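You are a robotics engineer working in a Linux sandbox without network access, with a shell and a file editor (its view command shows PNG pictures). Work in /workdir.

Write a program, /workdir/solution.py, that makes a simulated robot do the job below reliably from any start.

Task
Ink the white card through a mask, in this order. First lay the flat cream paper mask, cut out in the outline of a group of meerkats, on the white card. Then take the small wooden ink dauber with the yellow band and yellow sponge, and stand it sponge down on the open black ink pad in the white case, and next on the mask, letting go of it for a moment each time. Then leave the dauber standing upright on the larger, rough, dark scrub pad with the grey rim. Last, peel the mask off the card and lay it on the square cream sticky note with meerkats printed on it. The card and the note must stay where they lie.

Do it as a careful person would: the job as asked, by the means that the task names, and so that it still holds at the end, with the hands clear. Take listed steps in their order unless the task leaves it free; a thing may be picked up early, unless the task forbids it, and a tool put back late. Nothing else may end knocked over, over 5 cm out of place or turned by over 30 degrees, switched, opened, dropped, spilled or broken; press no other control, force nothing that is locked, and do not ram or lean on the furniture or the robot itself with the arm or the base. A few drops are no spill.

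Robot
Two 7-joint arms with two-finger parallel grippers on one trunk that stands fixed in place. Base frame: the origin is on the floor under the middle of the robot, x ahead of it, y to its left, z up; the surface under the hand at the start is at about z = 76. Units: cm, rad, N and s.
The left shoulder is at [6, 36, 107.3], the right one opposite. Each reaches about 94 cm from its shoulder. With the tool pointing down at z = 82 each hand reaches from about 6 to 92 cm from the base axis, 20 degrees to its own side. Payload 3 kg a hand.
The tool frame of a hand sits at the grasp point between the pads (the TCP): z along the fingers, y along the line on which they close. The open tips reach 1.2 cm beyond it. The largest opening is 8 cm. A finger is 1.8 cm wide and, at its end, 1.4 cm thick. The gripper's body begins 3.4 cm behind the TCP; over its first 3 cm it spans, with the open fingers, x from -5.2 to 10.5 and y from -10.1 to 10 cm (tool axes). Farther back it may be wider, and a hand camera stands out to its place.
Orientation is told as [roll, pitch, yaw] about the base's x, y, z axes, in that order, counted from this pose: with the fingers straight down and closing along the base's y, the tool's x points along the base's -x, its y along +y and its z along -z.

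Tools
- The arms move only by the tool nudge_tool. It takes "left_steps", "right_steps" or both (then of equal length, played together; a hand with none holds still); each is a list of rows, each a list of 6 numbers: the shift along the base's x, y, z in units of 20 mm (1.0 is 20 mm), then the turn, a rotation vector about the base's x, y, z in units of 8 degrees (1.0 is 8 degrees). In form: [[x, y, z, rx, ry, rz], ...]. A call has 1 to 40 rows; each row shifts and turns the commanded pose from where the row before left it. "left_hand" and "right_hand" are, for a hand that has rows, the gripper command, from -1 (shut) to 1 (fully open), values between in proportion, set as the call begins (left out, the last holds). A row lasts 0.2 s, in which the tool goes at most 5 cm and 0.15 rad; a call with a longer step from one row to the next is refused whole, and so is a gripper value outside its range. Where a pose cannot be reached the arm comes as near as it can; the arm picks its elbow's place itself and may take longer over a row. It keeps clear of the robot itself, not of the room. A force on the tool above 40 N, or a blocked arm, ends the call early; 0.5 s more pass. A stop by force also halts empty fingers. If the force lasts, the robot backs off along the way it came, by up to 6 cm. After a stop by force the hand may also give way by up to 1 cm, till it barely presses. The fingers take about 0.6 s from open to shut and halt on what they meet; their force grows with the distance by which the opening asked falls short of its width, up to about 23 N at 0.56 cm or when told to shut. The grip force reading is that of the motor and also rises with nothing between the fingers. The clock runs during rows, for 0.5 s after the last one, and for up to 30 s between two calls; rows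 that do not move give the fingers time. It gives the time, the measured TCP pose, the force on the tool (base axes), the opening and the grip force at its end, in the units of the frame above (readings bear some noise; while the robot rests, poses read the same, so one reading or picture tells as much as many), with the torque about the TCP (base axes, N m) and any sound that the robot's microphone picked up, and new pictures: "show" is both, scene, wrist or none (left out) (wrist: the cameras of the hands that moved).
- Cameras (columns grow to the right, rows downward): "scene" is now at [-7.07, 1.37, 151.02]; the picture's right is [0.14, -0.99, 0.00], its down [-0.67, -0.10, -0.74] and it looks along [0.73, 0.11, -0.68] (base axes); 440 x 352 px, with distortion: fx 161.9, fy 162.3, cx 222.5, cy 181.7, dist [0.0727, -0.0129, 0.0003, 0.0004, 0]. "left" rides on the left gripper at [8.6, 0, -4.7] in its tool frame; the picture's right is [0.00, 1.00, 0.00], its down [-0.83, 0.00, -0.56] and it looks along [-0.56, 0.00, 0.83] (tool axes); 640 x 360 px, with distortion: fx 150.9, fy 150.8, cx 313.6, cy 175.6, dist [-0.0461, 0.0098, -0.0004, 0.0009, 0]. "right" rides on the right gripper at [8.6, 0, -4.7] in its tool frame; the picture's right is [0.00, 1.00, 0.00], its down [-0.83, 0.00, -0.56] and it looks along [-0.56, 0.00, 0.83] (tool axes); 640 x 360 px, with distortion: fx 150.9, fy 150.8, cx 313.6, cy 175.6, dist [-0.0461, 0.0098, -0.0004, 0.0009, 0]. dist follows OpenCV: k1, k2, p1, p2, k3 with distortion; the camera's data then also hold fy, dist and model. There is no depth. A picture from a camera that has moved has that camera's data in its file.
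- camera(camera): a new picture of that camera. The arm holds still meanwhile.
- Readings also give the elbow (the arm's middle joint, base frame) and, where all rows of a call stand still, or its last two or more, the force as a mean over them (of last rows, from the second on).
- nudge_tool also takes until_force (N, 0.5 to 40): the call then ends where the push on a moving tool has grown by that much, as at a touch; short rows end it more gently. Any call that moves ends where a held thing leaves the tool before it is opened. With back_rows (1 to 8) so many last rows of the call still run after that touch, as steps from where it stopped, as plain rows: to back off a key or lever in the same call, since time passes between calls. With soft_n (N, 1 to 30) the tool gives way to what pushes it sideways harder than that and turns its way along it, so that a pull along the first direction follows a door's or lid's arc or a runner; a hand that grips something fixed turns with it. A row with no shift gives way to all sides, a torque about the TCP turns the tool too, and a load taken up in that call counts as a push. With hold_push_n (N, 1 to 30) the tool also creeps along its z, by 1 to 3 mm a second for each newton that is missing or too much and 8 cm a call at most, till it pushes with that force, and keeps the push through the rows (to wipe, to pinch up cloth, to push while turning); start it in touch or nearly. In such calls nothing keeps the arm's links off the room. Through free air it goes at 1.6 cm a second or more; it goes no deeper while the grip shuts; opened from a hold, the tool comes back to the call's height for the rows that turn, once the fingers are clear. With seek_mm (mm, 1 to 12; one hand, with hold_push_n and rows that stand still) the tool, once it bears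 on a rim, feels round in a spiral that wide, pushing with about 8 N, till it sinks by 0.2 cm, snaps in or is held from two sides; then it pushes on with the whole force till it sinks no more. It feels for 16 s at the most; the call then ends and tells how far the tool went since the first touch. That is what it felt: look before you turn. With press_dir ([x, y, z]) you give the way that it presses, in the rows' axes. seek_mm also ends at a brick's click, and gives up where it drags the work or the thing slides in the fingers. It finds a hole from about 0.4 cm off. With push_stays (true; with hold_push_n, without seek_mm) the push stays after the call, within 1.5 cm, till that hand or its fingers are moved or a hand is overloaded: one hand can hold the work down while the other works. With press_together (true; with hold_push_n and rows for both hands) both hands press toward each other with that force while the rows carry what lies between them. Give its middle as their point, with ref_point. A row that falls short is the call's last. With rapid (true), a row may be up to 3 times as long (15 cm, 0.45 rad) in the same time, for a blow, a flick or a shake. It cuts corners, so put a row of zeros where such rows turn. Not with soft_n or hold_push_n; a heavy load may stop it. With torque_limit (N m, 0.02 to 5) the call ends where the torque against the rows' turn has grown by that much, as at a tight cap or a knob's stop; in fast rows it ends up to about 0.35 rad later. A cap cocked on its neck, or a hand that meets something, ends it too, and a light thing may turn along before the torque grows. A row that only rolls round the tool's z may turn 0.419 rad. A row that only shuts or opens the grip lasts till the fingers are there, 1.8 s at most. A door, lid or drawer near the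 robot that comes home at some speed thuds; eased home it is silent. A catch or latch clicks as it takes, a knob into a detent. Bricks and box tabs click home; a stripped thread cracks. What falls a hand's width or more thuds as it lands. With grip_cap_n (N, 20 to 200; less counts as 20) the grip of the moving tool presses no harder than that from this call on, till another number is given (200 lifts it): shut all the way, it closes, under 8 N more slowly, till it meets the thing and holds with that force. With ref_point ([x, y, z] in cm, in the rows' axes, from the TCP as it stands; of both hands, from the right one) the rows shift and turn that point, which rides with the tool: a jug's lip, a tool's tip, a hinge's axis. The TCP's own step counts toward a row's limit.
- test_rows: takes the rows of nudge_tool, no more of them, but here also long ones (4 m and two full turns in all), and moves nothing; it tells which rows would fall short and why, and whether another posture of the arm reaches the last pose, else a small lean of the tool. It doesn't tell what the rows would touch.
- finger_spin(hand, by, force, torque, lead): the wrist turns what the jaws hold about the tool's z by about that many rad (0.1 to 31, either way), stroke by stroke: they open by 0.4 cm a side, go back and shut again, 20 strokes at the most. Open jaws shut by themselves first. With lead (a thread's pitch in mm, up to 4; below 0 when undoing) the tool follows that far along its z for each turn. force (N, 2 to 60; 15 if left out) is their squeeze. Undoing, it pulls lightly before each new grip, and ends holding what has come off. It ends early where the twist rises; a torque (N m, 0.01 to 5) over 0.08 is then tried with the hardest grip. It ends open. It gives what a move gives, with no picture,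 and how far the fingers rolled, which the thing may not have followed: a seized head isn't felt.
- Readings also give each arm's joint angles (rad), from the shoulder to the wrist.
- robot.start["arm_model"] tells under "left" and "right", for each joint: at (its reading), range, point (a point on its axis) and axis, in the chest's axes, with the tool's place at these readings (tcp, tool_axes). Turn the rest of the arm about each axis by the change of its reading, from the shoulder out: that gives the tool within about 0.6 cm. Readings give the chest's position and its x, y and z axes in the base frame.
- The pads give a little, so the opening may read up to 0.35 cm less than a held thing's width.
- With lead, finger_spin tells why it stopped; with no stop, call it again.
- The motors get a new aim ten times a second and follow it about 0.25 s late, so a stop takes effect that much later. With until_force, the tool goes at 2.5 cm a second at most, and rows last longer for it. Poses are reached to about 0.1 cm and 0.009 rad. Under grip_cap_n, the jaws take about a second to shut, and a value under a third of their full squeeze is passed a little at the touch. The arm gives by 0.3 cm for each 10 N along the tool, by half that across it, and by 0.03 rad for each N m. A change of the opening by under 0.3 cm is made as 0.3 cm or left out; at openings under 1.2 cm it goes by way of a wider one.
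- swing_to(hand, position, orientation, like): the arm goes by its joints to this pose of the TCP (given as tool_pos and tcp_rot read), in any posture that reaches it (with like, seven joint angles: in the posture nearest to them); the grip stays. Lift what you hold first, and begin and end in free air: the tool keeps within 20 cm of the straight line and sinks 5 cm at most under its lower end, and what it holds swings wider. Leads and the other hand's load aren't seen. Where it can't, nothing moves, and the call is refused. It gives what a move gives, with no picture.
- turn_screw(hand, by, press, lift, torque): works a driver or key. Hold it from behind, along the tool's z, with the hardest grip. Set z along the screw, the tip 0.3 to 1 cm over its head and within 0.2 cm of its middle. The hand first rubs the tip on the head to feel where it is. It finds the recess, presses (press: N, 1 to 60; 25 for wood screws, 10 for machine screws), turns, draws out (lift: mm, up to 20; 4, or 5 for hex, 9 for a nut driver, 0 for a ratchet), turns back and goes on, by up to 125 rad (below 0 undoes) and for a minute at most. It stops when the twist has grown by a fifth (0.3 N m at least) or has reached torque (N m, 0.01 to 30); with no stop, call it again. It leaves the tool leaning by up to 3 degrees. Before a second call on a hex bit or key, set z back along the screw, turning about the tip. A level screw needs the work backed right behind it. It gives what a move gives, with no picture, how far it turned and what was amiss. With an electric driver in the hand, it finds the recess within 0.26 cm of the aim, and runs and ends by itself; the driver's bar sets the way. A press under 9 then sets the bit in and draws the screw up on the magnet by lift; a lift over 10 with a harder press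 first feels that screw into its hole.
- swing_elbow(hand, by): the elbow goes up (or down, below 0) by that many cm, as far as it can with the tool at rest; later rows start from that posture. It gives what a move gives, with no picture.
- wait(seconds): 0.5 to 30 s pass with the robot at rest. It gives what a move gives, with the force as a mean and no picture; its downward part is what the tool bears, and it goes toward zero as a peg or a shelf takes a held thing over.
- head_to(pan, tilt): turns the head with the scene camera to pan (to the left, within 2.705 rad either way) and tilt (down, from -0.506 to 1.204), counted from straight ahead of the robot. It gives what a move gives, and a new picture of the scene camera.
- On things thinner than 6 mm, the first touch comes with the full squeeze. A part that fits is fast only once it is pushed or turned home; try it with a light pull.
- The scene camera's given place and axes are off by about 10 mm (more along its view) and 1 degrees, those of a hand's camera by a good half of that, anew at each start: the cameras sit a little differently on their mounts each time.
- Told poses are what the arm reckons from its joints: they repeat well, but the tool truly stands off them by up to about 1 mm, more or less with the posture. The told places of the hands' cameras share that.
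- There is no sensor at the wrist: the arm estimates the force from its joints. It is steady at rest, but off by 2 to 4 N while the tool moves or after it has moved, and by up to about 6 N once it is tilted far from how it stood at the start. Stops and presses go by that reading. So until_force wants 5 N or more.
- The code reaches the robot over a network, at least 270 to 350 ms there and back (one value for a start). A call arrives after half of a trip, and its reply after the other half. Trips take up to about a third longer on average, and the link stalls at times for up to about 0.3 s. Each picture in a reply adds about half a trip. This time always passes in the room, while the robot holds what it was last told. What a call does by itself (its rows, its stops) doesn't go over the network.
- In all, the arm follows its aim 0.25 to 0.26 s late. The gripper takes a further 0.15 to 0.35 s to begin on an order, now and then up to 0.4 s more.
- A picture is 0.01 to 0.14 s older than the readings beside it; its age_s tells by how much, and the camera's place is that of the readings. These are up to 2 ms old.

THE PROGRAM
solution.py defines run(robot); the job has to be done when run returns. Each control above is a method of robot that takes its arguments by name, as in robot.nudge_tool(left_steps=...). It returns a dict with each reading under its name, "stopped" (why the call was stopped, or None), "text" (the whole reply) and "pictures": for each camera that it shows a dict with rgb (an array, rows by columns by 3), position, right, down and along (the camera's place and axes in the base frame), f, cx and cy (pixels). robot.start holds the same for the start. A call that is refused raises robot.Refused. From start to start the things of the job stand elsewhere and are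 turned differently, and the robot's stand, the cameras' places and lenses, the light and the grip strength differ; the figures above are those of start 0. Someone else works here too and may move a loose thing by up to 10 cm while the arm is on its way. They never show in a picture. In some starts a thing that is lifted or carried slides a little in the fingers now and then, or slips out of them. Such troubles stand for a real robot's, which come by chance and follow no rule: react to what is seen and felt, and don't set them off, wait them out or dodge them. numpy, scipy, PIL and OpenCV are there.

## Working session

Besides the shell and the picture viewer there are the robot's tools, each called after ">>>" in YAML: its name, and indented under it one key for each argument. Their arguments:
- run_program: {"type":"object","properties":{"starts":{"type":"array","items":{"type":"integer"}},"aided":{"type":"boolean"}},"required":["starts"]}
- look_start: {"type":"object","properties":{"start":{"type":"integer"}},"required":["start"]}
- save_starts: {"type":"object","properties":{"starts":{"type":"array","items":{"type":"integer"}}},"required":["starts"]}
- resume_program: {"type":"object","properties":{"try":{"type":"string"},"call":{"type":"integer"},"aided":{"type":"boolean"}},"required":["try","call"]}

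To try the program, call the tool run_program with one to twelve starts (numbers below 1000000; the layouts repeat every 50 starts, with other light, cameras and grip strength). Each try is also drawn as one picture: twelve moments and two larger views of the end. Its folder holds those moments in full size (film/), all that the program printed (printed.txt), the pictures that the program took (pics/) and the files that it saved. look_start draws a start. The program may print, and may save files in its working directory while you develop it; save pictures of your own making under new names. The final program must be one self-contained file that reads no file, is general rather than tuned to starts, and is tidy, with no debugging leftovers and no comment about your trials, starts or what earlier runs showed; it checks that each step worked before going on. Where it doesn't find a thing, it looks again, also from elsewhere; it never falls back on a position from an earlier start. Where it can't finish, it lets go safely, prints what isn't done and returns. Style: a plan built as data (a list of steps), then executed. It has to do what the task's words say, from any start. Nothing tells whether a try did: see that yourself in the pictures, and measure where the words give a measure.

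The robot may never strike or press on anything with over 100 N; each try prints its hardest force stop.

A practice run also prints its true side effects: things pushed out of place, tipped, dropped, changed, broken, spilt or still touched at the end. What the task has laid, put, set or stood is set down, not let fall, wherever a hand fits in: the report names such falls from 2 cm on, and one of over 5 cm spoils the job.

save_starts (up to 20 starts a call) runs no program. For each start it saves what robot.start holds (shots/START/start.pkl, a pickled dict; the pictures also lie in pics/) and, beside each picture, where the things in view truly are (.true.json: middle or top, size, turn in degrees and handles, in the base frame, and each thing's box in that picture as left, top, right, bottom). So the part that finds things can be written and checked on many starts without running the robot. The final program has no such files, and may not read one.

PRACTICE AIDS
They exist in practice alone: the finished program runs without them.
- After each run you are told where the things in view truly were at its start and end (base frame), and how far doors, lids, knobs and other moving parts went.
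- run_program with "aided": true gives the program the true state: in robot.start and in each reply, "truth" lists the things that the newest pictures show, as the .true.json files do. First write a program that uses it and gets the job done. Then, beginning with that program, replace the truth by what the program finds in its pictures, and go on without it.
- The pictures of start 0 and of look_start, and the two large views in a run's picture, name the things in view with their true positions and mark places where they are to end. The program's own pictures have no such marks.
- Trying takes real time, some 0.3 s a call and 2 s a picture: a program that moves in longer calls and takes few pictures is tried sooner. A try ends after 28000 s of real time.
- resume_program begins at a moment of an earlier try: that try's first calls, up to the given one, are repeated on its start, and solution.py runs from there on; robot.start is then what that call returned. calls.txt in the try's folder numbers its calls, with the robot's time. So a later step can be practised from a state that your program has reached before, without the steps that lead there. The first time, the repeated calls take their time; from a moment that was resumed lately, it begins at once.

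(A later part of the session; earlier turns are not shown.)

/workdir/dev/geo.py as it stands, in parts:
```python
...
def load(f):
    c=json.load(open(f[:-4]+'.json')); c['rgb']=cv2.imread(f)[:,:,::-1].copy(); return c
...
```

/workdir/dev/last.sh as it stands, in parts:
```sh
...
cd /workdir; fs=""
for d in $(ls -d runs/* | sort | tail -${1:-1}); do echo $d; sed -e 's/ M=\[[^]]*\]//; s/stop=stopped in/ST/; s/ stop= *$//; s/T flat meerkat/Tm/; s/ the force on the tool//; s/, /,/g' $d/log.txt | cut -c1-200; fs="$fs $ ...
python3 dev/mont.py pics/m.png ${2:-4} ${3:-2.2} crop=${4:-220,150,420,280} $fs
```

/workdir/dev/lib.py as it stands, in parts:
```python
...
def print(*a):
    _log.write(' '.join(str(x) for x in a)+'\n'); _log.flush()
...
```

View /workdir/start0/pics/000_scene.png

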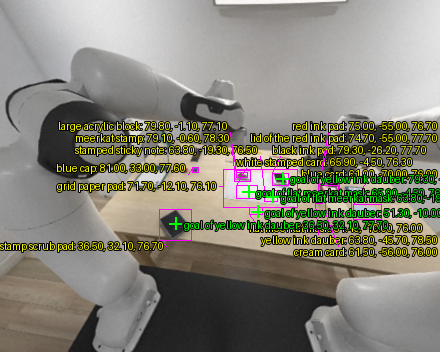

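```bash
cd /workdir; cat layouts.txt | head -50; python3 -c "
import json
d=json.load(open('shots/3/pics/000_right.true.json'))
print(d.keys())
for t in d['things']: print(t)
"; cat dev/e10.py; ls runs
```

```text
0 L [59.36, 10.16, 108.76] R [53.77, -34.5, 100.87] [0.145, 0.744] [-0.01, -0.01, 107.28]
    flat meerkat mask [51.4, -10.0, 76.0]   [[50.0, -6.6, 76.0], [50.0, -13.4, 76.0], [53.9, -11.2, 76.0], [54.1, -10.1, 76.0]] 76.0
    white stamped card [65.9, -4.5, 76.3]   [[60.8, 1.9, 76.3], [60.8, -10.8, 76.3], [71.0, -10.8, 76.3], [71.0, 1.9, 76.3]] 76.3
    stamped sticky note [63.8, -19.3, 76.5]   [[60.0, -15.5, 76.3], [60.0, -23.1, 76.3], [67.6, -23.1, 76.8], [67.5, -15.5, 76.8]] 76.8
    yellow ink dauber [63.8, -45.7, 78.5] -142.0 [2.1, 2.1, 5.0]  
    black ink pad [79.3, -26.2, 77.7] -84.0 [9.1, 10.4, 1.8]  
    stamp scrub pad [36.5, 32.1, 76.7] 49.0 [15.0, 10.5, 1.4]  
    grid paper pad [71.7, -12.1, 76.1] -90.0 [43.2, 27.9, 0.3]  
1 L [55.41, 28.88, 98.89] R [50.2, -16.21, 106.52] [0.147, 0.763] [0.01, 0.0, 107.32]
    flat meerkat mask [46.4, 5.0, 76.0]   [[45.0, 8.4, 76.0], [45.0, 1.6, 76.0], [48.9, 3.8, 76.0], [49.1, 4.9, 76.0]] 76.0
    white stamped card [60.9, 10.6, 76.3]   [[55.8, 16.9, 76.3], [55.8, 4.2, 76.3], [66.0, 4.2, 76.3], [66.0, 16.9, 76.3]] 76.3
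    stamped sticky note [58.8, -4.3, 76.5]   [[55.0, -0.5, 76.3], [55.0, -8.1, 76.3], [62.6, -8.0, 76.8], [62.5, -0.4, 76.8]] 76.8
    yellow ink dauber [41.3, -25.2, 78.5] 128.0 [2.1, 2.1, 5.0]  
    black ink pad [74.3, -11.2, 77.7] -84.0 [9.1, 10.4, 1.8]  
    stamp scrub pad [50.7, 33.7, 76.7] 175.0 [15.0, 10.5, 1.4]  
    grid paper pad [66.7, 2.9, 76.1] -90.0 [43.2, 27.9, 0.3]  
2 L [64.83, 21.78, 103.53] R [56.3, -33.33, 104.57] [0.166, 0.984] [-0.01, 0.01, 107.31]
    flat meerkat mask [56.4, -5.0, 76.0]   [[55.0, -1.6, 76.0], [55.0, -8.4, 76.0], [58.9, -6.2, 76.0], [59.1, -5.1, 76.0]] 76.0
    white stamped card [70.9, 0.6, 76.3]   [[65.8, 6.9, 76.3], [65.8, -5.8, 76.3], [76.0, -5.8, 76.3], [76.0, 6.9, 76.3]] 76.3
    stamped sticky note [68.8, -14.3, 76.5]   [[65.0, -10.5, 76.3], [65.0, -18.1, 76.3], [72.6, -18.0, 76.8], [72.5, -10.4, 76.8]] 76.8
    yellow ink dauber [59.1, -16.9, 78.5] -63.0 [2.1, 2.1, 5.0]  
    black ink pad [84.3, -21.2, 77.7] -84.0 [9.1, 10.4, 1.8]  
    stamp scrub pad [44.5, 29.2, 76.7] 24.0 [15.0, 10.5, 1.4]  
    grid paper pad MISSING
3 L [56.16, 20.26, 108.61] R [50.38, -20.01, 102.44] [0.056, 1.044] [0.01, -0.01, 107.3]
    flat meerkat mask [41.4, 0.0, 76.0]   [[40.0, 3.4, 76.0], [40.0, -3.4, 76.0], [43.9, -1.2, 76.0], [44.1, -0.1, 76.0]] 76.0
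    white stamped card [55.9, 5.6, 76.3]   [[50.8, 11.9, 76.3], [50.8, -0.8, 76.3], [61.0, -0.8, 76.3], [61.0, 11.9, 76.3]] 76.3
    stamped sticky note [53.8, -9.3, 76.5]   [[50.0, -5.5, 76.3], [50.0, -13.1, 76.3], [57.6, -13.0, 76.8], [57.5, -5.4, 76.8]] 76.8
    yellow ink dauber [34.3, -23.3, 78.5] 70.0 [2.1, 2.1, 5.0]  
    black ink pad [69.3, -16.2, 77.7] -84.0 [9.1, 10.4, 1.8]  
    stamp scrub pad [30.8, 41.6, 76.7] -180.0 [15.0, 10.5, 1.4]  
    grid paper pad [61.7, -2.1, 76.1] -90.0 [43.2, 27.9, 0.3]  
4 L [53.95, 18.02, 99.72] R [48.05, -34.14, 101.66] [0.157, 0.915] [-0.0, 0.01, 107.28]
    flat meerkat mask [41.4, -5.0, 76.0]   [[40.0, -1.6, 76.0], [40.0, -8.4, 76.0], [43.9, -6.2, 76.0], [44.1, -5.1, 76.0]] 76.0
    white stamped card [55.9, 0.6, 76.3]   [[50.8, 6.9, 76.3], [50.8, -5.8, 76.3], [61.0, -5.8, 76.3], [61.0, 6.9, 76.3]] 76.3
    stamped sticky note [53.8, -14.3, 76.5]   [[50.0, -10.5, 76.3], [50.0, -18.1, 76.3], [57.6, -18.0, 76.8], [57.5, -10.4, 76.8]] 76.8
    yellow ink dauber [39.5, -25.3, 78.5] 15.0 [2.1, 2.1, 5.0]  
    black ink pad [69.3, -21.2, 77.7] -84.0 [9.1, 10.4, 1.8]  
    stamp scrub pad [28.7, 15.5, 76.7] 157.0 [15.0, 10.5, 1.4]  
    grid paper pad [61.7, -7.1, 76.1] -90.0 [43.2, 27.9, 0.3]  
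5 L [61.0, 24.33, 101.64] R [55.57, -25.74, 108.34] [-0.059, 0.689] [0.0, -0.0, 107.29]
    flat meerkat mask [46.4, -5.0, 76.0]   [[45.0, -1.6, 76.0], [45.0, -8.4, 76.0], [48.9, -6.2, 76.0], [49.1, -5.1, 76.0]] 76.0
    white stamped card [60.9, 0.6, 76.3]   [[55.8, 6.9, 76.3], [55.8, -5.8, 76.3], [66.0, -5.8, 76.3], [66.0, 6.9, 76.3]] 76.3
    stamped sticky note [58.8, -14.3, 76.5]   [[55.0, -10.5, 76.3], [55.0, -18.1, 76.3], [62.6, -18.0, 76.8], [62.5, -10.4, 76.8]] 76.8
    yellow ink dauber [50.5, -23.4, 78.5] 106.0 [2.1, 2.1, 5.0]  
    black ink pad [74.3, -21.2, 77.7] -84.0 [9.1, 10.4, 1.8]  
    stamp scrub pad [59.7, 24.1, 76.7] -19.0 [15.0, 10.5, 1.4]  
    grid paper pad [66.7, -7.1, 76.1] -90.0 [43.2, 27.9, 0.3]  
6 L [49.3, 27.48, 101.42] R [63.87, -25.74, 99.01] [0.162, 0.97] [-0.01, 0.01, 107.3]
    flat meerkat mask [41.4, 0.0, 76.0]   [[40.0, 3.4, 76.0], [40.0, -3.4, 76.0], [43.9, -1.2, 76.0], [44.1, -0.1, 76.0]] 76.0
dict_keys(['time_s', 'things'])
{'name': 'flat meerkat mask', 'centre': [41.4, 0.0, 76.0], 'corners': [[43.9, -1.2, 76.0], [41.8, 3.2, 76.0], [40.0, 3.4, 76.0], [40.0, -3.4, 76.0]], 'top_z': 76.0, 'own_corners': [[40.0, 3.4, 76.0], [40.0, -3.4, 76.0], [43.9, -1.2, 76.0], [44.1, -0.1, 76.0]], 'lies_open': 1.0, 'box': [408, 62, 447, 91]}
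{'name': 'white stamped card', 'centre': [55.9, 5.6, 76.3], 'corners': [[61.0, -0.8, 76.3], [61.0, 11.9, 76.3], [50.8, 11.9, 76.3], [50.8, -0.8, 76.3]], 'top_z': 76.3, 'own_corners': [[50.8, 11.9, 76.3], [50.8, -0.8, 76.3], [61.0, -0.8, 76.3], [61.0, 11.9, 76.3]], 'lies_open': 1.0, 'box': [391, 126, 463, 168]}
{'name': 'yellow ink dauber', 'centre': [34.3, -23.3, 78.5], 'size': [2.1, 2.1, 5.0], 'yaw': 70.0, 'tilt': 0, 'foot_top_z': [76.0, 81.0], 'box': [279, -8, 298, 24]}
{'name': 'black ink pad', 'centre': [69.3, -16.2, 77.7], 'size': [9.1, 10.4, 1.8], 'yaw': -84.0, 'tilt': 0, 'foot_top_z': [76.8, 78.6], 'box': [308, 179, 345, 213]}
{'name': 'stamp scrub pad', 'centre': [30.8, 41.6, 76.7], 'size': [15.0, 10.5, 1.4], 'yaw': -180.0, 'tilt': 0, 'foot_top_z': [76.0, 77.4], 'box': [700, -40, 809, 34]}
{'name': 'stamped sticky note', 'centre': [53.8, -9.3, 76.5], 'corners': [[57.6, -13.0, 76.8], [57.5, -5.4, 76.8], [50.0, -5.5, 76.3], [50.0, -13.1, 76.3]], 'top_z': 76.8, 'own_corners': [[50.0, -5.5, 76.3], [50.0, -13.1, 76.3], [57.6, -13.0, 76.8], [57.5, -5.4, 76.8]], 'lies_open': 1.0, 'box': [343, 121, 383, 155]}
{'name': 'ink pad lid', 'centre': [69.3, -16.2, 76.7], 'size': [9.1, 10.4, 0.9], 'yaw': -84.0, 'tilt': 180, 'foot_top_z': [76.3, 77.2], 'box': [308, 177, 344, 182]}
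{'name': 'grid paper pad', 'centre': [61.7, -2.1, 76.1], 'size': [43.2, 27.9, 0.3], 'yaw': -90.0, 'tilt': 0, 'foot_top_z': [76.0, 76.3], 'box': [294, 108, 506, 210]}
{'name': 'meerkat stamp', 'centre': [69.1, 9.4, 78.3], 'size': [6.7, 4.4, 0.5], 'yaw': -87.0, 'tilt': 0, 'foot_top_z': [78.0, 78.5], 'box': [410, 190, 438, 203]}
{'name': 'large acrylic block', 'centre': [69.8, 8.9, 77.1], 'size': [11.2, 8.7, 1.7], 'yaw': -86.0, 'tilt': 0, 'foot_top_z': [76.3, 78.0], 'box': [393, 181, 445, 210]}
{'name': 'cream card', 'centre': [51.5, -46.0, 76.0], 'corners': [[55.5, -51.0, 76.0], [54.9, -40.6, 76.0], [47.5, -41.0, 76.0], [48.1, -51.4, 76.0]], 'top_z': 76.0, 'own_corners': [[47.5, -41.0, 76.0], [48.1, -51.4, 76.0], [55.5, -51.0, 76.0], [54.9, -40.6, 76.0]], 'lies_open': 1.0, 'box': [160, 108, 222, 147]}
{'name': 'lid of the red ink pad', 'centre': [64.7, -45.0, 77.7], 'handles': [[61.3, -45.0, 77.7]], 'moves': 'turns', 'axis': [0.0, 1.0, 0.0], 'pivot': [68.6, -45.0, 77.0], 'now': -0.0, 'shut_open': [0.0, 170.0], 'box': [191, 170, 237, 194]}
{'name': 'red ink pad', 'centre': [65.0, -45.0, 76.7], 'size': [9.8, 6.8, 1.5], 'yaw': -90.0, 'tilt': 0, 'foot_top_z': [76.0, 77.5], 'box': [194, 169, 239, 191]}
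{'name': 'blue cap', 'centre': [71.0, 43.0, 77.6], 'size': [3.4, 3.4, 1.0], 'yaw': -90.0, 'tilt': 0, 'foot_top_z': [77.1, 78.1], 'box': [519, 195, 544, 206]}
{'name': 'blue ink cube', 'centre': [71.0, 43.0, 76.8], 'size': [3.4, 3.4, 1.7], 'yaw': -90.0, 'tilt': 0, 'foot_top_z': [76.0, 77.7], 'box': [515, 192, 538, 202]}
{'name': 'small acrylic block', 'centre': [87.0, 20.0, 76.8], 'size': [5.7, 5.0, 1.7], 'yaw': -95.0, 'tilt': 0, 'foot_top_z': [76.0, 77.7], 'box': [417, 227, 441, 239]}
def run(robot):
    r=Rig(robot); h='right'
    r.go('left',[50,35,105])
    m=np.array(r.tr(MASK)['centre'])
    r.go(h,[m[0]+2.2,m[1]-0.1,78],rpy(),grip=g(3.0),pad=2)
    rel(r,h,[0,0,-1.5],n=12,until_force=5,tag='touch')
    for k in range(4):
        rel(r,h,[-0.5,0,0],n=3,tag='slide',show='wrist'); r.tr(MASK)
    for k in range(2):
        rel(r,h,[-4,0,0],n=4,tag='slide',show='wrist'); r.tr(MASK)
    rel(r,h,[0,0,8],n=2)
    r.go(h,[20,0,86],rpy(0,0,-math.pi/2),show='wrist')
    for x in (17,):
      for z in (76.5,75,74):
        for phi in (25,35,45,55):
            r.sync(h); R=Rot.from_rotvec([0,-math.radians(phi),0]).as_matrix()@rpy(0,0,-math.pi/2)
            rows=r.rows(h,[x,0,86],R)+r.rows(h,[x,0,z],R,step=1)
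            t=robot.test_rows(right_steps=[[float(v) for v in q] for q in rows]); print(x,z,phi,len(rows),t['text'][:260].replace('\n',' '))
    r.go(h,[24,0,92],rpy(0,0.5,0),show='wrist')
    r.go(h,[30,0,92],rpy(0,0.5,0),show='wrist')
003_start3
004_start3
005_start3
006_start3
007_start3
008_start3
009_start3
009_start5
010_start3
011_start3
012_start3
013_start3
```

```bash
cd /workdir; for i in 1 2 3 4; do echo "== e$i"; cat dev/e$i.py; done; ls runs/004_start3 runs/005_start3
```

```text
== e1
def run(robot):
    r=Rig(robot)
    print(type(robot.start['truth']), str(robot.start['truth'])[:300])
    m=np.array(r.tr(MASK)['centre']); d=np.array(r.tr(DAUB)['centre'])
    r.go('left',[50,35,105])
    r.go('right',[d[0]+2,d[1],88],show='wrist')
    r.go('right',[d[0]-5,d[1],84],show='wrist')
    r.go('right',[d[0]-1,d[1],83],show='wrist')
    r.go('right',[d[0]-1,d[1],90])
    r.go('right',[m[0]+3,m[1],84],show='wrist')
    r.go('right',[m[0]+3,m[1],79],show='wrist')
    print(r.last['text'])
    for n,z in ((CARD,84),(NOTE,82),(INK,86)):
        c=r.tr(n)['centre']
        r.go('right',[c[0]+2,c[1],z],show='wrist')
    c=r.tr(SCRUB)['centre']
    r.go('left',[c[0]+4,c[1],88],show='wrist')
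== e2
def run(robot):
    r=Rig(robot)
    m=np.array(r.tr(MASK)['centre'])
    r.go('left',[50,35,105])
    r.go('right',[m[0]-0.4,m[1],80],grip=g(3.0),show='wrist')
    r.go('right',[m[0]-0.4,m[1],77.8],pad=2)
    r.go('right',[m[0]-0.4,m[1],76.4],until_force=5,n=8,show='wrist',tag='touch'); r.tr(MASK)
    r.go('right',n=4,hold_push_n=5,tag='push')
    for w in (2.4,1.8,1.2,0):
        r.go('right',n=4,hold_push_n=5,grip=g(w),show='wrist',tag='w%.1f'%w); r.tr(MASK)
    r.go('right',r.pos('right')+[0,0,3],show='wrist',tag='lift'); r.tr(MASK)
    print(r.last['text'])
    r.go('right',r.pos('right')+[0,0,-2.5],show='wrist',tag='down'); r.tr(MASK)
    r.go('right',n=4,grip=g(4),show='wrist',tag='open'); r.tr(MASK)
    r.go('right',r.pos('right')+[0,0,3],show='wrist',tag='lift'); r.tr(MASK)
== e3
def run(robot):
    r=Rig(robot)
    r.go('left',[50,35,105])
    for F,w0 in ((10,3.0),(18,3.0),(10,4.5)):
        m=np.array(r.tr(MASK)['centre'])
        r.go('right',[m[0]-0.4,m[1],78],rpy(),grip=g(w0),pad=2)
        r.go('right',[m[0]-0.4,m[1],76.4],until_force=5,n=8,tag='touch')
        r.go('right',n=6,hold_push_n=F,tag='push')
        for w in (w0-1.2,0):
            r.go('right',n=4,hold_push_n=F,grip=g(w),show='wrist',tag='w%.1f'%w); r.tr(MASK)
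        r.go('right',r.pos('right')+[0,0,3],show='wrist',tag='lift'); r.tr(MASK)
        r.go('right',r.pos('right')+[0,0,-2.5],tag='down')
        r.go('right',n=4,grip=g(4),tag='open')
        r.go('right',r.pos('right')+[0,0,3],show='wrist',tag='lift'); r.tr(MASK)
    m=np.array(r.tr(MASK)['centre'])
    r.go('right',[m[0]-0.4,m[1],78],rpy(),grip=g(1),pad=2)
    r.go('right',[m[0]-0.4,m[1],76.4],until_force=5,n=8,tag='touch')
    r.go('right',n=6,hold_push_n=8,tag='push')
    r.go('right',r.pos('right')+[-3,0,0],n=10,hold_push_n=8,tag='drag',show='wrist'); r.tr(MASK)
    r.go('right',r.pos('right')+[0,0,3],show='wrist',tag='lift'); r.tr(MASK)
== e4
def run(robot):
    r=Rig(robot)
    r.go('left',[50,35,105])
    m=np.array(r.tr(MASK)['centre'])
    r.go('right',[m[0]-3.2,m[1],78],rpy(),grip=g(1.0),pad=2)
    r.go('right',[m[0]-3.2,m[1],76.4],until_force=5,n=8,tag='touch')
    r.go('right',r.pos('right')+[0,0,-0.1],n=2,pad=2,tag='push')
    for k in range(4):
        r.go('right',r.pos('right')+[0.5,0,0],n=3,tag='edge',show='wrist'); r.tr(MASK)
    r.go('right',r.pos('right')+[0,0,3],show='wrist',tag='lift'); r.tr(MASK)
    m=np.array(r.tr(MASK)['centre'])
    r.go('right',[m[0]-0.8,m[1],78],rpy(),grip=g(8.0),pad=2)
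    r.go('right',[m[0]-0.8,m[1],76.4],until_force=5,n=8,tag='touch')
    r.go('right',r.pos('right')+[0,0,-0.1],n=2,pad=2,tag='push')
    for w in (6.8,6.2,5.5,4.5):
        r.go('right',n=3,grip=g(w),show='wrist',tag='w%.1f'%w); r.tr(MASK)
    r.go('right',r.pos('right')+[0,0,3],show='wrist',tag='lift'); r.tr(MASK)
runs/004_start3:
calls.txt
film
film.png
pics
printed.txt
solution.py

runs/005_start3:
calls.txt
film
film.png
pics
printed.txt
solution.py
```

```bash
cd /workdir; for d in 004 005 006; do echo == $d; cat runs/${d}_start3/log.txt runs/${d}_start3/printed.txt 2>/dev/null | sed -e 's/ M=\[[^]]*\]//; s/stop=stopped in/ST/; s/ stop= *$//; s/T flat meerkat/Tm/; s/ the force on the tool//; s/, /,/g' | cut -c1-170 | head -50; done
```

```text
== 004
<class 'list'> [{'name': 'flat meerkat mask','centre': [41.4,0.0,76.0],'corners': [[43.9,-1.2,76.0],[41.8,3.2,76.0],[40.0,3.4,76.0],[40.0,-3.4,76.0]],'top_z': 76.0,'own_c
   truth {'name': 'flat meerkat mask','centre': [41.4,0.0,76.0],'corners': [[43.9,-1.2,76.0],[41.8,3.2,76.0],[40.0,3.4,76.0],[40.0,-3.4,76.0]],'top_z': 76.0,'own_corners'
   truth {'name': 'yellow ink dauber','centre': [34.3,-23.3,78.5],'size': [2.1,2.1,5.0],'yaw': 70.0,'tilt': 0,'foot_top_z': [76.0,81.0]}
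           t=1.7 left p=[49.99,34.95,105.03] r=[-0.002,0.0,0.0] F=[-1.1,-1.5,0.9] w=7.99 g=0.0 stop=None 
           t=3.8 right p=[36.26,-23.36,88.02] r=[0.0,0.0,-0.002] F=[2.2,1.5,1.2] w=7.99 g=0.2 stop=None 
           t=6.1 right p=[29.33,-23.31,83.89] r=[0.002,0.0,-0.002] F=[1.1,1.2,1.4] w=7.99 g=0.0 stop=None 
           t=7.6 right p=[33.24,-23.24,83.08] r=[0.0,0.002,0.0] F=[1.2,0.2,2.0] w=7.99 g=0.1 stop=None 
           t=8.9 right p=[33.38,-23.32,89.95] r=[0.002,0.0,-0.002] F=[1.0,0.8,0.7] w=7.99 g=0.1 stop=None 
           t=11.1 right p=[44.3,-0.0,83.99] r=[-0.002,0.004,-0.002] F=[-0.4,0.1,0.8] w=7.99 g=0.0 stop=None 
           t=12.5 right p=[44.45,-0.05,78.98] r=[0.0,0.002,-0.002] F=[0.1,0.2,3.0] w=7.99 g=0.0 stop=None 
clock: 12.5
left_tool_pos: [49.97,34.94,105.0]
left_tcp_rot: [0.0,0.0,0.002]
left_contact_force: [0.4,-2.3,-0.2]
left_moment: [0.28,0.19,-0.11]
left_gripper_width: 7.99
left_gripper_force: 0.0
left_joint angles: [0.094,-0.298,-0.068,2.452,-0.024,0.99,0.044]
left_elbow: [4.59,36.7,139.9]
right_tool_pos: [44.45,-0.05,78.98]
right_tcp_rot: [0.0,0.002,-0.002]
right_contact_force: [0.1,0.2,3.0]
right_moment: [-0.17,0.32,0.06]
right_gripper_width: 7.99
right_gripper_force: 0.0
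right_joint angles: [-1.346,-0.841,2.155,2.192,1.119,0.764,0.03]
right_elbow: [6.8,-8.5,124.99]
right joints allow a turn about the tool's z of: [2.094,-4.189]
chest position: [0.01,-0.01,107.3]
chest axes: [[1.0,0.0,0.0],[0.0,1.0,0.0],[0.0,0.0,1.0]]
head pan,tilt: [0.056,1.044]
   truth {'name': 'white stamped card','centre': [55.9,5.6,76.3],'corners': [[61.0,-0.8,76.3],[61.0,11.9,76.3],[50.8,11.9,76.3],[50.8,-0.8,76.3]],'top_z': 76.3,'own_corne
           t=14.3 right p=[57.94,5.63,84.05] r=[-0.003,0.003,0.0] F=[0.3,0.5,1.7] w=7.99 g=0.1 stop=None 
   truth {'name': 'stamped sticky note','centre': [53.8,-9.3,76.5],'corners': [[57.6,-13.0,76.8],[57.5,-5.4,76.8],[50.0,-5.5,76.3],[50.0,-13.1,76.3]],'top_z': 76.8,'own_c
           t=16.1 right p=[55.66,-9.26,82.06] r=[0.005,0.0,0.0] F=[1.0,2.2,1.5] w=7.99 g=0.2 stop=None 
   truth {'name': 'black ink pad','centre': [69.3,-16.2,77.7],'size': [9.1,10.4,1.8],'yaw': -84.0,'tilt': 0,'foot_top_z': [76.8,78.6]}
           t=18.1 right p=[71.36,-16.24,85.91] r=[0.0,0.003,0.0] F=[-0.5,1.1,1.9] w=7.99 g=0.3 stop=None 
   truth {'name': 'stamp scrub pad','centre': [30.8,41.6,76.7],'size': [15.0,10.5,1.4],'yaw': -180.0,'tilt': 0,'foot_top_z': [76.0,77.4]}
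           t=21.1 left p=[34.82,41.61,87.92] r=[0.002,0.0,0.0] F=[-1.8,-1.5,-0.5] w=7.99 g=0.0 stop=None 
== 005
   truth {'name': 'flat meerkat mask','centre': [41.4,0.0,76.0],'corners': [[43.9,-1.2,76.0],[41.8,3.2,76.0],[40.0,3.4,76.0],[40.0,-3.4,76.0]],'top_z': 76.0,'own_corners'
           t=1.7 left p=[50.01,34.95,105.0] r=[-0.002,0.0,0.0] F=[-1.0,-1.2,0.5] w=7.99 g=0.0 stop=None 
           t=4.1 right p=[40.96,0.01,80.03] r=[-0.005,0.004,-0.005] F=[0.1,1.4,4.0] w=3.0 g=0.0 stop=None 
           t=5.7 right p=[41.06,-0.04,77.83] r=[-0.003,0.004,-0.005] F=[0.4,0.4,2.0] w=3.0 g=0.1 stop=None 
touch      t=7.5 right p=[41.08,0.05,77.28] r=[-0.003,0.004,-0.005] F=[0.3,2.2,3.0] w=3.0 g=0.1 ST row 5 (right hand): changed by as much as was asked; the commanded pose
   truth {'name': 'flat meerkat mask','centre': [41.4,0.0,76.0],'corners': [[43.9,-1.2,76.0],[41.8,3.2,76.0],[40.0,3.4,76.0],[40.0,-3.4,76.0]],'top_z': 76.0,'own_corners'
push       t=9.3 right p=[41.08,0.05,77.27] r=[-0.002,0.004,-0.005] F=[0.2,1.6,5.5] w=3.0 g=0.1 stop=None 
w2.4       t=11.3 right p=[41.08,0.02,77.27] r=[0.0,0.002,-0.005] F=[1.2,1.0,4.6] w=2.41 g=0.0 stop=None 
   truth {'name': 'flat meerkat mask','centre': [41.4,0.0,76.0],'corners': [[43.9,-1.2,76.0],[41.8,3.2,76.0],[40.0,3.4,76.0],[40.0,-3.4,76.0]],'top_z': 76.0,'own_corners'
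w1.8       t=13.5 right p=[41.09,0.04,77.27] r=[0.0,0.002,-0.005] F=[1.2,1.2,4.7] w=1.7 g=0.1 stop=None 
   truth {'name': 'flat meerkat mask','centre': [41.4,0.0,76.0],'corners': [[43.9,-1.2,76.0],[41.8,3.2,76.0],[40.0,3.4,76.0],[40.0,-3.4,76.0]],'top_z': 76.0,'own_corners'
w1.2       t=15.9 right p=[41.1,0.07,77.27] r=[0.0,0.002,-0.005] F=[1.2,1.4,4.8] w=1.15 g=0.1 stop=None 
   truth {'name': 'flat meerkat mask','centre': [41.4,0.0,76.0],'corners': [[43.9,-1.2,76.0],[41.8,3.2,76.0],[40.0,3.4,76.0],[40.0,-3.4,76.0]],'top_z': 76.0,'own_corners'
w0.0       t=22.5 right p=[41.1,0.02,77.27] r=[0.0,0.0,-0.004] F=[1.5,1.0,5.0] w=0.11 g=0.6 stop=None 
   truth {'name': 'flat meerkat mask','centre': [41.4,0.0,76.0],'corners': [[43.9,-1.2,76.0],[41.8,3.2,76.0],[40.0,3.4,76.0],[40.0,-3.4,76.0]],'top_z': 76.0,'own_corners'
lift       t=23.8 right p=[41.02,-0.0,80.17] r=[0.0,0.0,-0.004] F=[0.0,-0.4,1.0] w=0.07 g=0.1 stop=None 
   truth {'name': 'flat meerkat mask','centre': [41.4,0.0,76.0],'corners': [[43.9,-1.2,76.0],[41.8,3.2,76.0],[40.0,3.4,76.0],[40.0,-3.4,76.0]],'top_z': 76.0,'own_corners'
clock: 23.8
left_tool_pos: [49.99,34.96,105.0]
left_tcp_rot: [0.0,0.0,0.002]
left_contact_force: [-1.5,-0.8,-0.2]
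left_moment: [0.19,-0.15,-0.17]
left_gripper_width: 7.99
left_gripper_force: 0.1
left_joint angles: [0.094,-0.298,-0.068,2.452,-0.024,0.99,0.044]
left_elbow: [4.59,36.7,139.9]
right_tool_pos: [41.02,-0.0,80.17]
right_tcp_rot: [0.0,0.0,-0.004]
right_contact_force: [0.0,-0.4,1.0]
right_moment: [0.01,0.24,-0.09]
right_gripper_width: 0.07
right_gripper_force: 0.1
right_joint angles: [0.548,0.398,0.22,2.372,-0.222,0.389,0.962]
right_elbow: [21.82,-24.19,133.29]
right joints allow a turn about the tool's z of: [2.094,-5.236]
chest position: [-0.0,-0.01,107.3]
chest axes: [[1.0,0.0,0.0001],[0.0,1.0,0.0],[-0.0001,0.0,1.0]]
head pan,tilt: [0.056,1.044]
down       t=25.0 right p=[41.04,0.02,77.65] r=[0.0,0.0,-0.004] F=[1.2,0.7,1.3] w=0.07 g=0.0 stop=None 
   truth {'name': 'flat meerkat mask','centre': [41.4,0.0,76.0],'corners': [[43.9,-1.2,76.0],[41.8,3.2,76.0],[40.0,3.4,76.0],[40.0,-3.4,76.0]],'top_z': 76.0,'own_corners'
open       t=27.5 right p=[41.03,-0.02,77.6] r=[0.0,0.002,-0.004] F=[0.9,1.0,1.0] w=4.0 g=0.1 stop=None 
   truth {'name': 'flat meerkat mask','centre': [41.4,0.0,76.0],'corners': [[43.9,-1.2,76.0],[41.8,3.2,76.0],[40.0,3.4,76.0],[40.0,-3.4,76.0]],'top_z': 76.0,'own_corners'
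lift       t=28.6 right p=[41.03,-0.05,80.57] r=[0.0,0.002,-0.004] F=[0.7,1.3,1.9] w=4.0 g=0.2 stop=None 
   truth {'name': 'flat meerkat mask','centre': [41.4,0.0,76.0],'corners': [[43.9,-1.2,76.0],[41.8,3.2,76.0],[40.0,3.4,76.0],[40.0,-3.4,76.0]],'top_z': 76.0,'own_corners'
== 006
           t=1.7 left p=[50.01,34.95,105.0] r=[-0.002,0.0,0.0] F=[-1.0,-1.2,0.5] w=7.99 g=0.0
     Tm [41.4,0.0,76.0] [[40.0,3.4,76.0],[40.0,-3.4,76.0],[43.9,-1.2,76.0],[44.1,-0.1,76.0]] 76.0 1.0
           t=4.7 right p=[41.03,0.0,78.07] r=[0.001,-0.002,0.002] F=[0.4,-0.1,2.5] w=3.0 g=0.0
touch      t=6.7 right p=[41.02,-0.1,77.27] r=[0.001,-0.002,0.002] F=[1.5,1.9,2.2] w=3.0 g=0.0 ST row 6 (right hand): changed by as muc 
push       t=8.4 right p=[40.99,-0.1,77.31] r=[0.0,-0.002,0.002] F=[1.0,0.5,2.1] w=3.0 g=0.0 ST row 5 (right hand): passed its limit  
w1.8       t=11.6 right p=[40.99,-0.12,77.27] r=[-0.002,0.0,0.002] F=[1.4,0.2,1.6] w=1.85 g=0.0 ST row 4 (right hand): passed its limit  
     Tm [41.4,0.0,76.0] [[40.0,3.4,76.0],[40.0,-3.4,76.0],[43.9,-1.2,76.0],[44.1,-0.1,76.0]] 76.0 1.0
w0.0       t=14.4 right p=[41.01,-0.13,77.29] r=[-0.002,0.002,0.003] F=[1.1,1.9,2.6] w=0.0 g=17.3 ST row 4 (right hand): passed its limit  
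     Tm [41.4,0.0,76.0] [[40.0,3.4,76.0],[40.0,-3.4,76.0],[43.9,-1.2,76.0],[44.1,-0.1,76.0]] 76.0 1.0
lift       t=15.6 right p=[40.99,-0.15,80.27] r=[-0.002,0.0,0.002] F=[0.8,1.5,0.5] w=0.0 g=17.5
     Tm [41.4,0.0,76.0] [[40.0,3.4,76.0],[40.0,-3.4,76.0],[43.9,-1.2,76.0],[44.1,-0.1,76.0]] 76.0 1.0
down       t=16.8 right p=[41.01,-0.07,77.76] r=[-0.002,0.0,0.002] F=[1.0,1.7,1.9] w=0.0 g=17.8
open       t=18.8 right p=[41.0,-0.09,77.77] r=[-0.002,0.0,0.002] F=[1.1,1.7,1.7] w=4.0 g=0.1
lift       t=19.8 right p=[41.03,-0.12,80.7] r=[0.0,0.0,0.002] F=[1.4,0.7,-0.2] w=4.0 g=0.1
     Tm [41.4,0.0,76.0] [[40.0,3.4,76.0],[40.0,-3.4,76.0],[43.9,-1.2,76.0],[44.1,-0.1,76.0]] 76.0 1.0
     Tm [41.4,0.0,76.0] [[40.0,3.4,76.0],[40.0,-3.4,76.0],[43.9,-1.2,76.0],[44.1,-0.1,76.0]] 76.0 1.0
           t=21.4 right p=[40.97,0.02,78.03] r=[-0.002,0.0,0.002] F=[1.5,1.1,1.4] w=3.0 g=0.0
touch      t=23.3 right p=[40.96,-0.05,77.28] r=[-0.002,0.0,0.002] F=[0.6,1.3,2.7] w=3.0 g=0.1 ST row 6 (right hand): changed by as muc 
push       t=25.3 right p=[40.95,-0.05,77.27] r=[0.0,0.0,0.002] F=[0.2,-1.8,12.1] w=3.0 g=0.0
w1.8       t=26.9 right p=[41.04,0.05,77.27] r=[-0.002,0.002,0.005] F=[0.6,-0.1,2.6] w=1.48 g=0.1 ST row 1 (right hand): the held thing left the tool; the comma 
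     Tm [41.4,0.0,76.0] [[40.0,3.4,76.0],[40.0,-3.4,76.0],[43.9,-1.2,76.0],[44.1,-0.1,76.0]] 76.0 1.0
w0.0       t=33.5 right p=[41.1,0.12,77.27] r=[0.002,-0.004,0.003] F=[3.2,1.2,11.6] w=0.0 g=2.7
     Tm [41.4,0.0,76.0] [[40.0,3.4,76.0],[40.0,-3.4,76.0],[43.9,-1.2,76.0],[44.1,-0.1,76.0]] 76.0 1.0
lift       t=34.7 right p=[41.03,0.04,79.48] r=[0.0,-0.002,0.003] F=[-0.6,2.1,1.8] w=0.0 g=0.0 ST row 1 (right hand): the held thing left the tool; the comma 
     Tm [41.4,0.0,76.0] [[40.0,3.4,76.0],[40.0,-3.4,76.0],[43.9,-1.2,76.0],[44.1,-0.1,76.0]] 76.0 1.0
down       t=36.2 right p=[40.94,-0.0,77.35] r=[-0.002,0.001,0.003] F=[1.8,0.7,1.4] w=0.0 g=0.0 ST row 1 (right hand): passed its limit  
open       t=38.4 right p=[40.95,-0.04,77.29] r=[-0.002,0.001,0.003] F=[0.0,0.2,1.8] w=4.0 g=0.1
lift       t=39.5 right p=[40.91,-0.04,80.25] r=[-0.002,0.001,0.003] F=[0.1,1.5,0.3] w=4.0 g=0.0
     Tm [41.4,0.0,76.0] [[40.0,3.4,76.0],[40.0,-3.4,76.0],[43.9,-1.2,76.0],[44.1,-0.1,76.0]] 76.0 1.0
     Tm [41.4,0.0,76.0] [[40.0,3.4,76.0],[40.0,-3.4,76.0],[43.9,-1.2,76.0],[44.1,-0.1,76.0]] 76.0 1.0
           t=41.1 right p=[41.0,0.01,78.05] r=[-0.002,0.001,0.003] F=[1.2,1.6,2.0] w=4.51 g=0.1
touch      t=43.0 right p=[41.03,0.01,77.28] r=[-0.002,0.001,0.003] F=[1.3,2.7,2.7] w=4.51 g=0.0 ST row 5 (right hand): changed by as muc 
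push       t=44.9 right p=[40.98,0.01,77.33] r=[-0.002,0.001,0.003] F=[2.0,2.4,2.9] w=4.51 g=0.1 ST row 6 (right hand): passed its limit  
w3.3       t=47.4 right p=[40.94,-0.01,77.25] r=[0.0,0.001,0.003] F=[-8.3,1.7,21.9] w=3.29 g=0.0
     Tm [41.4,0.0,76.0] [[40.0,3.4,76.0],[40.0,-3.4,76.0],[43.9,-1.2,76.0],[44.1,-0.1,76.0]] 76.0 1.0
w0.0       t=50.0 right p=[40.96,0.0,77.27] r=[-0.002,0.001,0.003] F=[1.1,1.4,4.2] w=0.0 g=18.8
     Tm [41.4,0.0,76.0] [[40.0,3.4,76.0],[40.0,-3.4,76.0],[43.9,-1.2,76.0],[44.1,-0.1,76.0]] 76.0 1.0
lift       t=51.4 right p=[40.97,0.01,80.05] r=[-0.002,0.001,0.003] F=[1.4,0.0,2.6] w=0.0 g=19.6
     Tm [41.4,0.0,76.0] [[40.0,3.4,76.0],[40.0,-3.4,76.0],[43.9,-1.2,76.0],[44.1,-0.1,76.0]] 76.0 1.0
down       t=52.5 right p=[40.99,-0.04,77.53] r=[-0.002,0.001,0.003] F=[1.8,1.4,0.4] w=0.0 g=19.0
open       t=54.5 right p=[40.99,-0.06,77.54] r=[-0.002,0.001,0.003] F=[2.0,1.3,0.3] w=4.0 g=0.1
lift       t=55.6 right p=[40.98,-0.03,80.56] r=[0.0,0.001,0.003] F=[0.8,0.8,1.2] w=4.0 g=0.1
     Tm [41.4,0.0,76.0] [[40.0,3.4,76.0],[40.0,-3.4,76.0],[43.9,-1.2,76.0],[44.1,-0.1,76.0]] 76.0 1.0
     Tm [41.4,0.0,76.0] [[40.0,3.4,76.0],[40.0,-3.4,76.0],[43.9,-1.2,76.0],[44.1,-0.1,76.0]] 76.0 1.0
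           t=57.2 right p=[40.99,0.06,77.97] r=[0.0,0.001,0.003] F=[1.9,0.7,2.3] w=1.0 g=0.0
touch      t=59.2 right p=[41.0,-0.02,77.28] r=[-0.002,0.001,0.003] F=[0.4,1.7,3.7] w=1.0 g=0.1 ST row 6 (right hand): changed by as muc 
push       t=61.7 right p=[40.96,-0.06,77.29] r=[-0.002,0.003,0.003] F=[0.6,0.7,2.3] w=1.0 g=0.0 ST row 6 (right hand): passed its limit  
drag       t=64.5 right p=[38.31,0.04,77.18] r=[0.0,-0.003,0.004] F=[7.2,-0.6,7.6] w=1.04 g=0.3
     Tm [41.4,0.0,76.0] [[40.0,3.4,76.0],[40.0,-3.4,76.0],[43.9,-1.2,76.0],[44.1,-0.1,76.0]] 76.0 1.0
lift       t=65.7 right p=[38.01,-0.01,79.82] r=[-0.002,0.002,0.004] F=[0.9,-0.1,0.3] w=1.0 g=0.2
```

```bash
cd /workdir; ls runs/013_start3/pics runs/013_start3/film; cat runs/013_start3/log.txt | cut -c1-250 | tail -22; ls pics
```

```text
runs/013_start3/film:
00_0s.png
01_0s.png
02_8s.png
03_8s.png
04_14s.png
05_14s.png
06_24s.png
07_24s.png
08_29s.png
09_29s.png
10_33s.png
11_33s.png

runs/013_start3/pics:
000_left.json
000_left.png
000_right.json
000_right.png
000_scene.json
000_scene.png
005_right.json
005_right.png
006_right.json
006_right.png
007_right.json
007_right.png
008_right.json
008_right.png
010_right.json
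010_right.png
011_right.json
011_right.png
013_right.json
013_right.png
027_right.json
027_right.png
029_right.json
029_right.png
slide      t=13.8 right p=[41.63, -0.15, 77.21] r=[-0.004, 0.001, -0.003] F=[1.5, -1.1, 1.2] M=[0.08, 0.33, -0.04] w=3.0 g=0.0 stop= 
     T flat meerkat [40.8, 0.0, 76.1] [[38.8, 3.0, 76.0], [40.3, -3.6, 76.1], [43.6, -0.6, 76.0], [43.6, 0.6, 76.0]] 77.0 1.0
slide      t=15.5 right p=[37.59, -0.18, 77.23] r=[-0.004, 0.001, -0.003] F=[2.8, 0.2, 1.8] M=[-0.1, 0.57, -0.01] w=3.0 g=0.0 stop= 
     T flat meerkat [36.8, -0.1, 76.1] [[34.7, 2.9, 76.0], [36.4, -3.6, 76.2], [39.7, -0.5, 76.0], [39.6, 0.6, 76.0]] 76.9 1.0
slide      t=17.3 right p=[33.61, -0.14, 77.21] r=[-0.002, 0.0, -0.003] F=[2.8, 1.8, 1.6] M=[-0.03, 0.38, -0.04] w=3.0 g=0.4 stop= 
     T flat meerkat [32.8, 0.0, 76.1] [[30.7, 2.9, 76.0], [32.4, -3.6, 76.2], [35.7, -0.4, 76.0], [35.6, 0.7, 76.0]] 76.9 1.0
           t=18.6 right p=[33.57, -0.2, 85.14] r=[0.002, -0.002, -0.004] F=[-0.4, 0.9, 0.3] M=[-0.1, 0.31, -0.14] w=3.0 g=0.0 stop= 
           t=24.1 right p=[20.19, 0.25, 85.9] r=[0.0, 0.003, -1.566] F=[-0.1, 1.2, 0.6] M=[-0.04, 0.31, -0.23] w=3.0 g=0.1 stop= 
17 76.5 25 14 right hand would fall short: row 1, 2, 3, 4 (row 1: joint 1, 7 at its end (1 is at the shoulder); short by 1.0 cm and 0.105 rad; no clear posture reaches the last pose from here; it does with the tool turned by [0.0, 0.262, 0.0] rad abo
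17 76.5 35 15 right hand would fall short: row 1, 2, 3, 4, 5 (row 1: joint 1, 7 at its end (1 is at the shoulder); short by 0.8 cm and 0.122 rad; no clear posture reaches the last pose from here; it does with the tool turned by [0.0, 0.262, 0.0] rad 
17 76.5 45 17 right hand would fall short: row 1, 2, 3, 4, 5, 6, 7 (row 1: joint 1, 7 at its end (1 is at the shoulder); short by 0.6 cm and 0.122 rad; no clear posture reaches the last pose from here; it does with the tool turned by [0.0, 0.524, 0.0
17 76.5 55 18 right hand would fall short: row 1, 2, 3, 4, 5, 6, 7, 8 (row 1: joint 1, 7 at its end (1 is at the shoulder); short by 0.6 cm and 0.122 rad; no clear posture reaches the last pose from here)
17 75 25 15 right hand would fall short: row 1, 2, 3, 4 (row 1: joint 1, 7 at its end (1 is at the shoulder); short by 1.0 cm and 0.105 rad; no clear posture reaches the last pose from here)
17 75 35 16 right hand would fall short: row 1, 2, 3, 4, 5 (row 1: joint 1, 7 at its end (1 is at the shoulder); short by 0.8 cm and 0.122 rad; no clear posture reaches the last pose from here)
17 75 45 18 right hand would fall short: row 1, 2, 3, 4, 5, 6, 7 (row 1: joint 1, 7 at its end (1 is at the shoulder); short by 0.6 cm and 0.122 rad; no clear posture reaches the last pose from here)
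17 75 55 19 right hand would fall short: row 1, 2, 3, 4, 5, 6, 7, 8 (row 1: joint 1, 7 at its end (1 is at the shoulder); short by 0.6 cm and 0.122 rad; no clear posture reaches the last pose from here)
17 74 25 16 right hand would fall short: row 1, 2, 3, 4 (row 1: joint 1, 7 at its end (1 is at the shoulder); short by 1.0 cm and 0.105 rad; no clear posture reaches the last pose from here)
17 74 35 17 right hand would fall short: row 1, 2, 3, 4, 5 (row 1: joint 1, 7 at its end (1 is at the shoulder); short by 0.8 cm and 0.122 rad; no clear posture reaches the last pose from here)
17 74 45 19 right hand would fall short: row 1, 2, 3, 4, 5, 6, 7 (row 1: joint 1, 7 at its end (1 is at the shoulder); short by 0.6 cm and 0.122 rad; no clear posture reaches the last pose from here)
17 74 55 20 right hand would fall short: row 1, 2, 3, 4, 5, 6, 7, 8 (row 1: joint 1, 7 at its end (1 is at the shoulder); short by 0.6 cm and 0.122 rad; no clear posture reaches the last pose from here)
           t=29.4 right p=[20.33, 0.23, 86.15] r=[-0.016, 0.019, -1.51] F=[0.0, 1.2, 0.2] M=[-0.14, 0.11, -0.12] w=3.0 g=0.1 stop= 
           t=33.0 right p=[29.94, 0.02, 91.97] r=[-0.005, 0.499, 0.0] F=[0.4, 1.9, -0.3] M=[-0.3, 0.08, 0.04] w=3.0 g=0.1 stop= 
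m.png
m2.png
s0_left.png
s0_right.png
s0_scene.png
```

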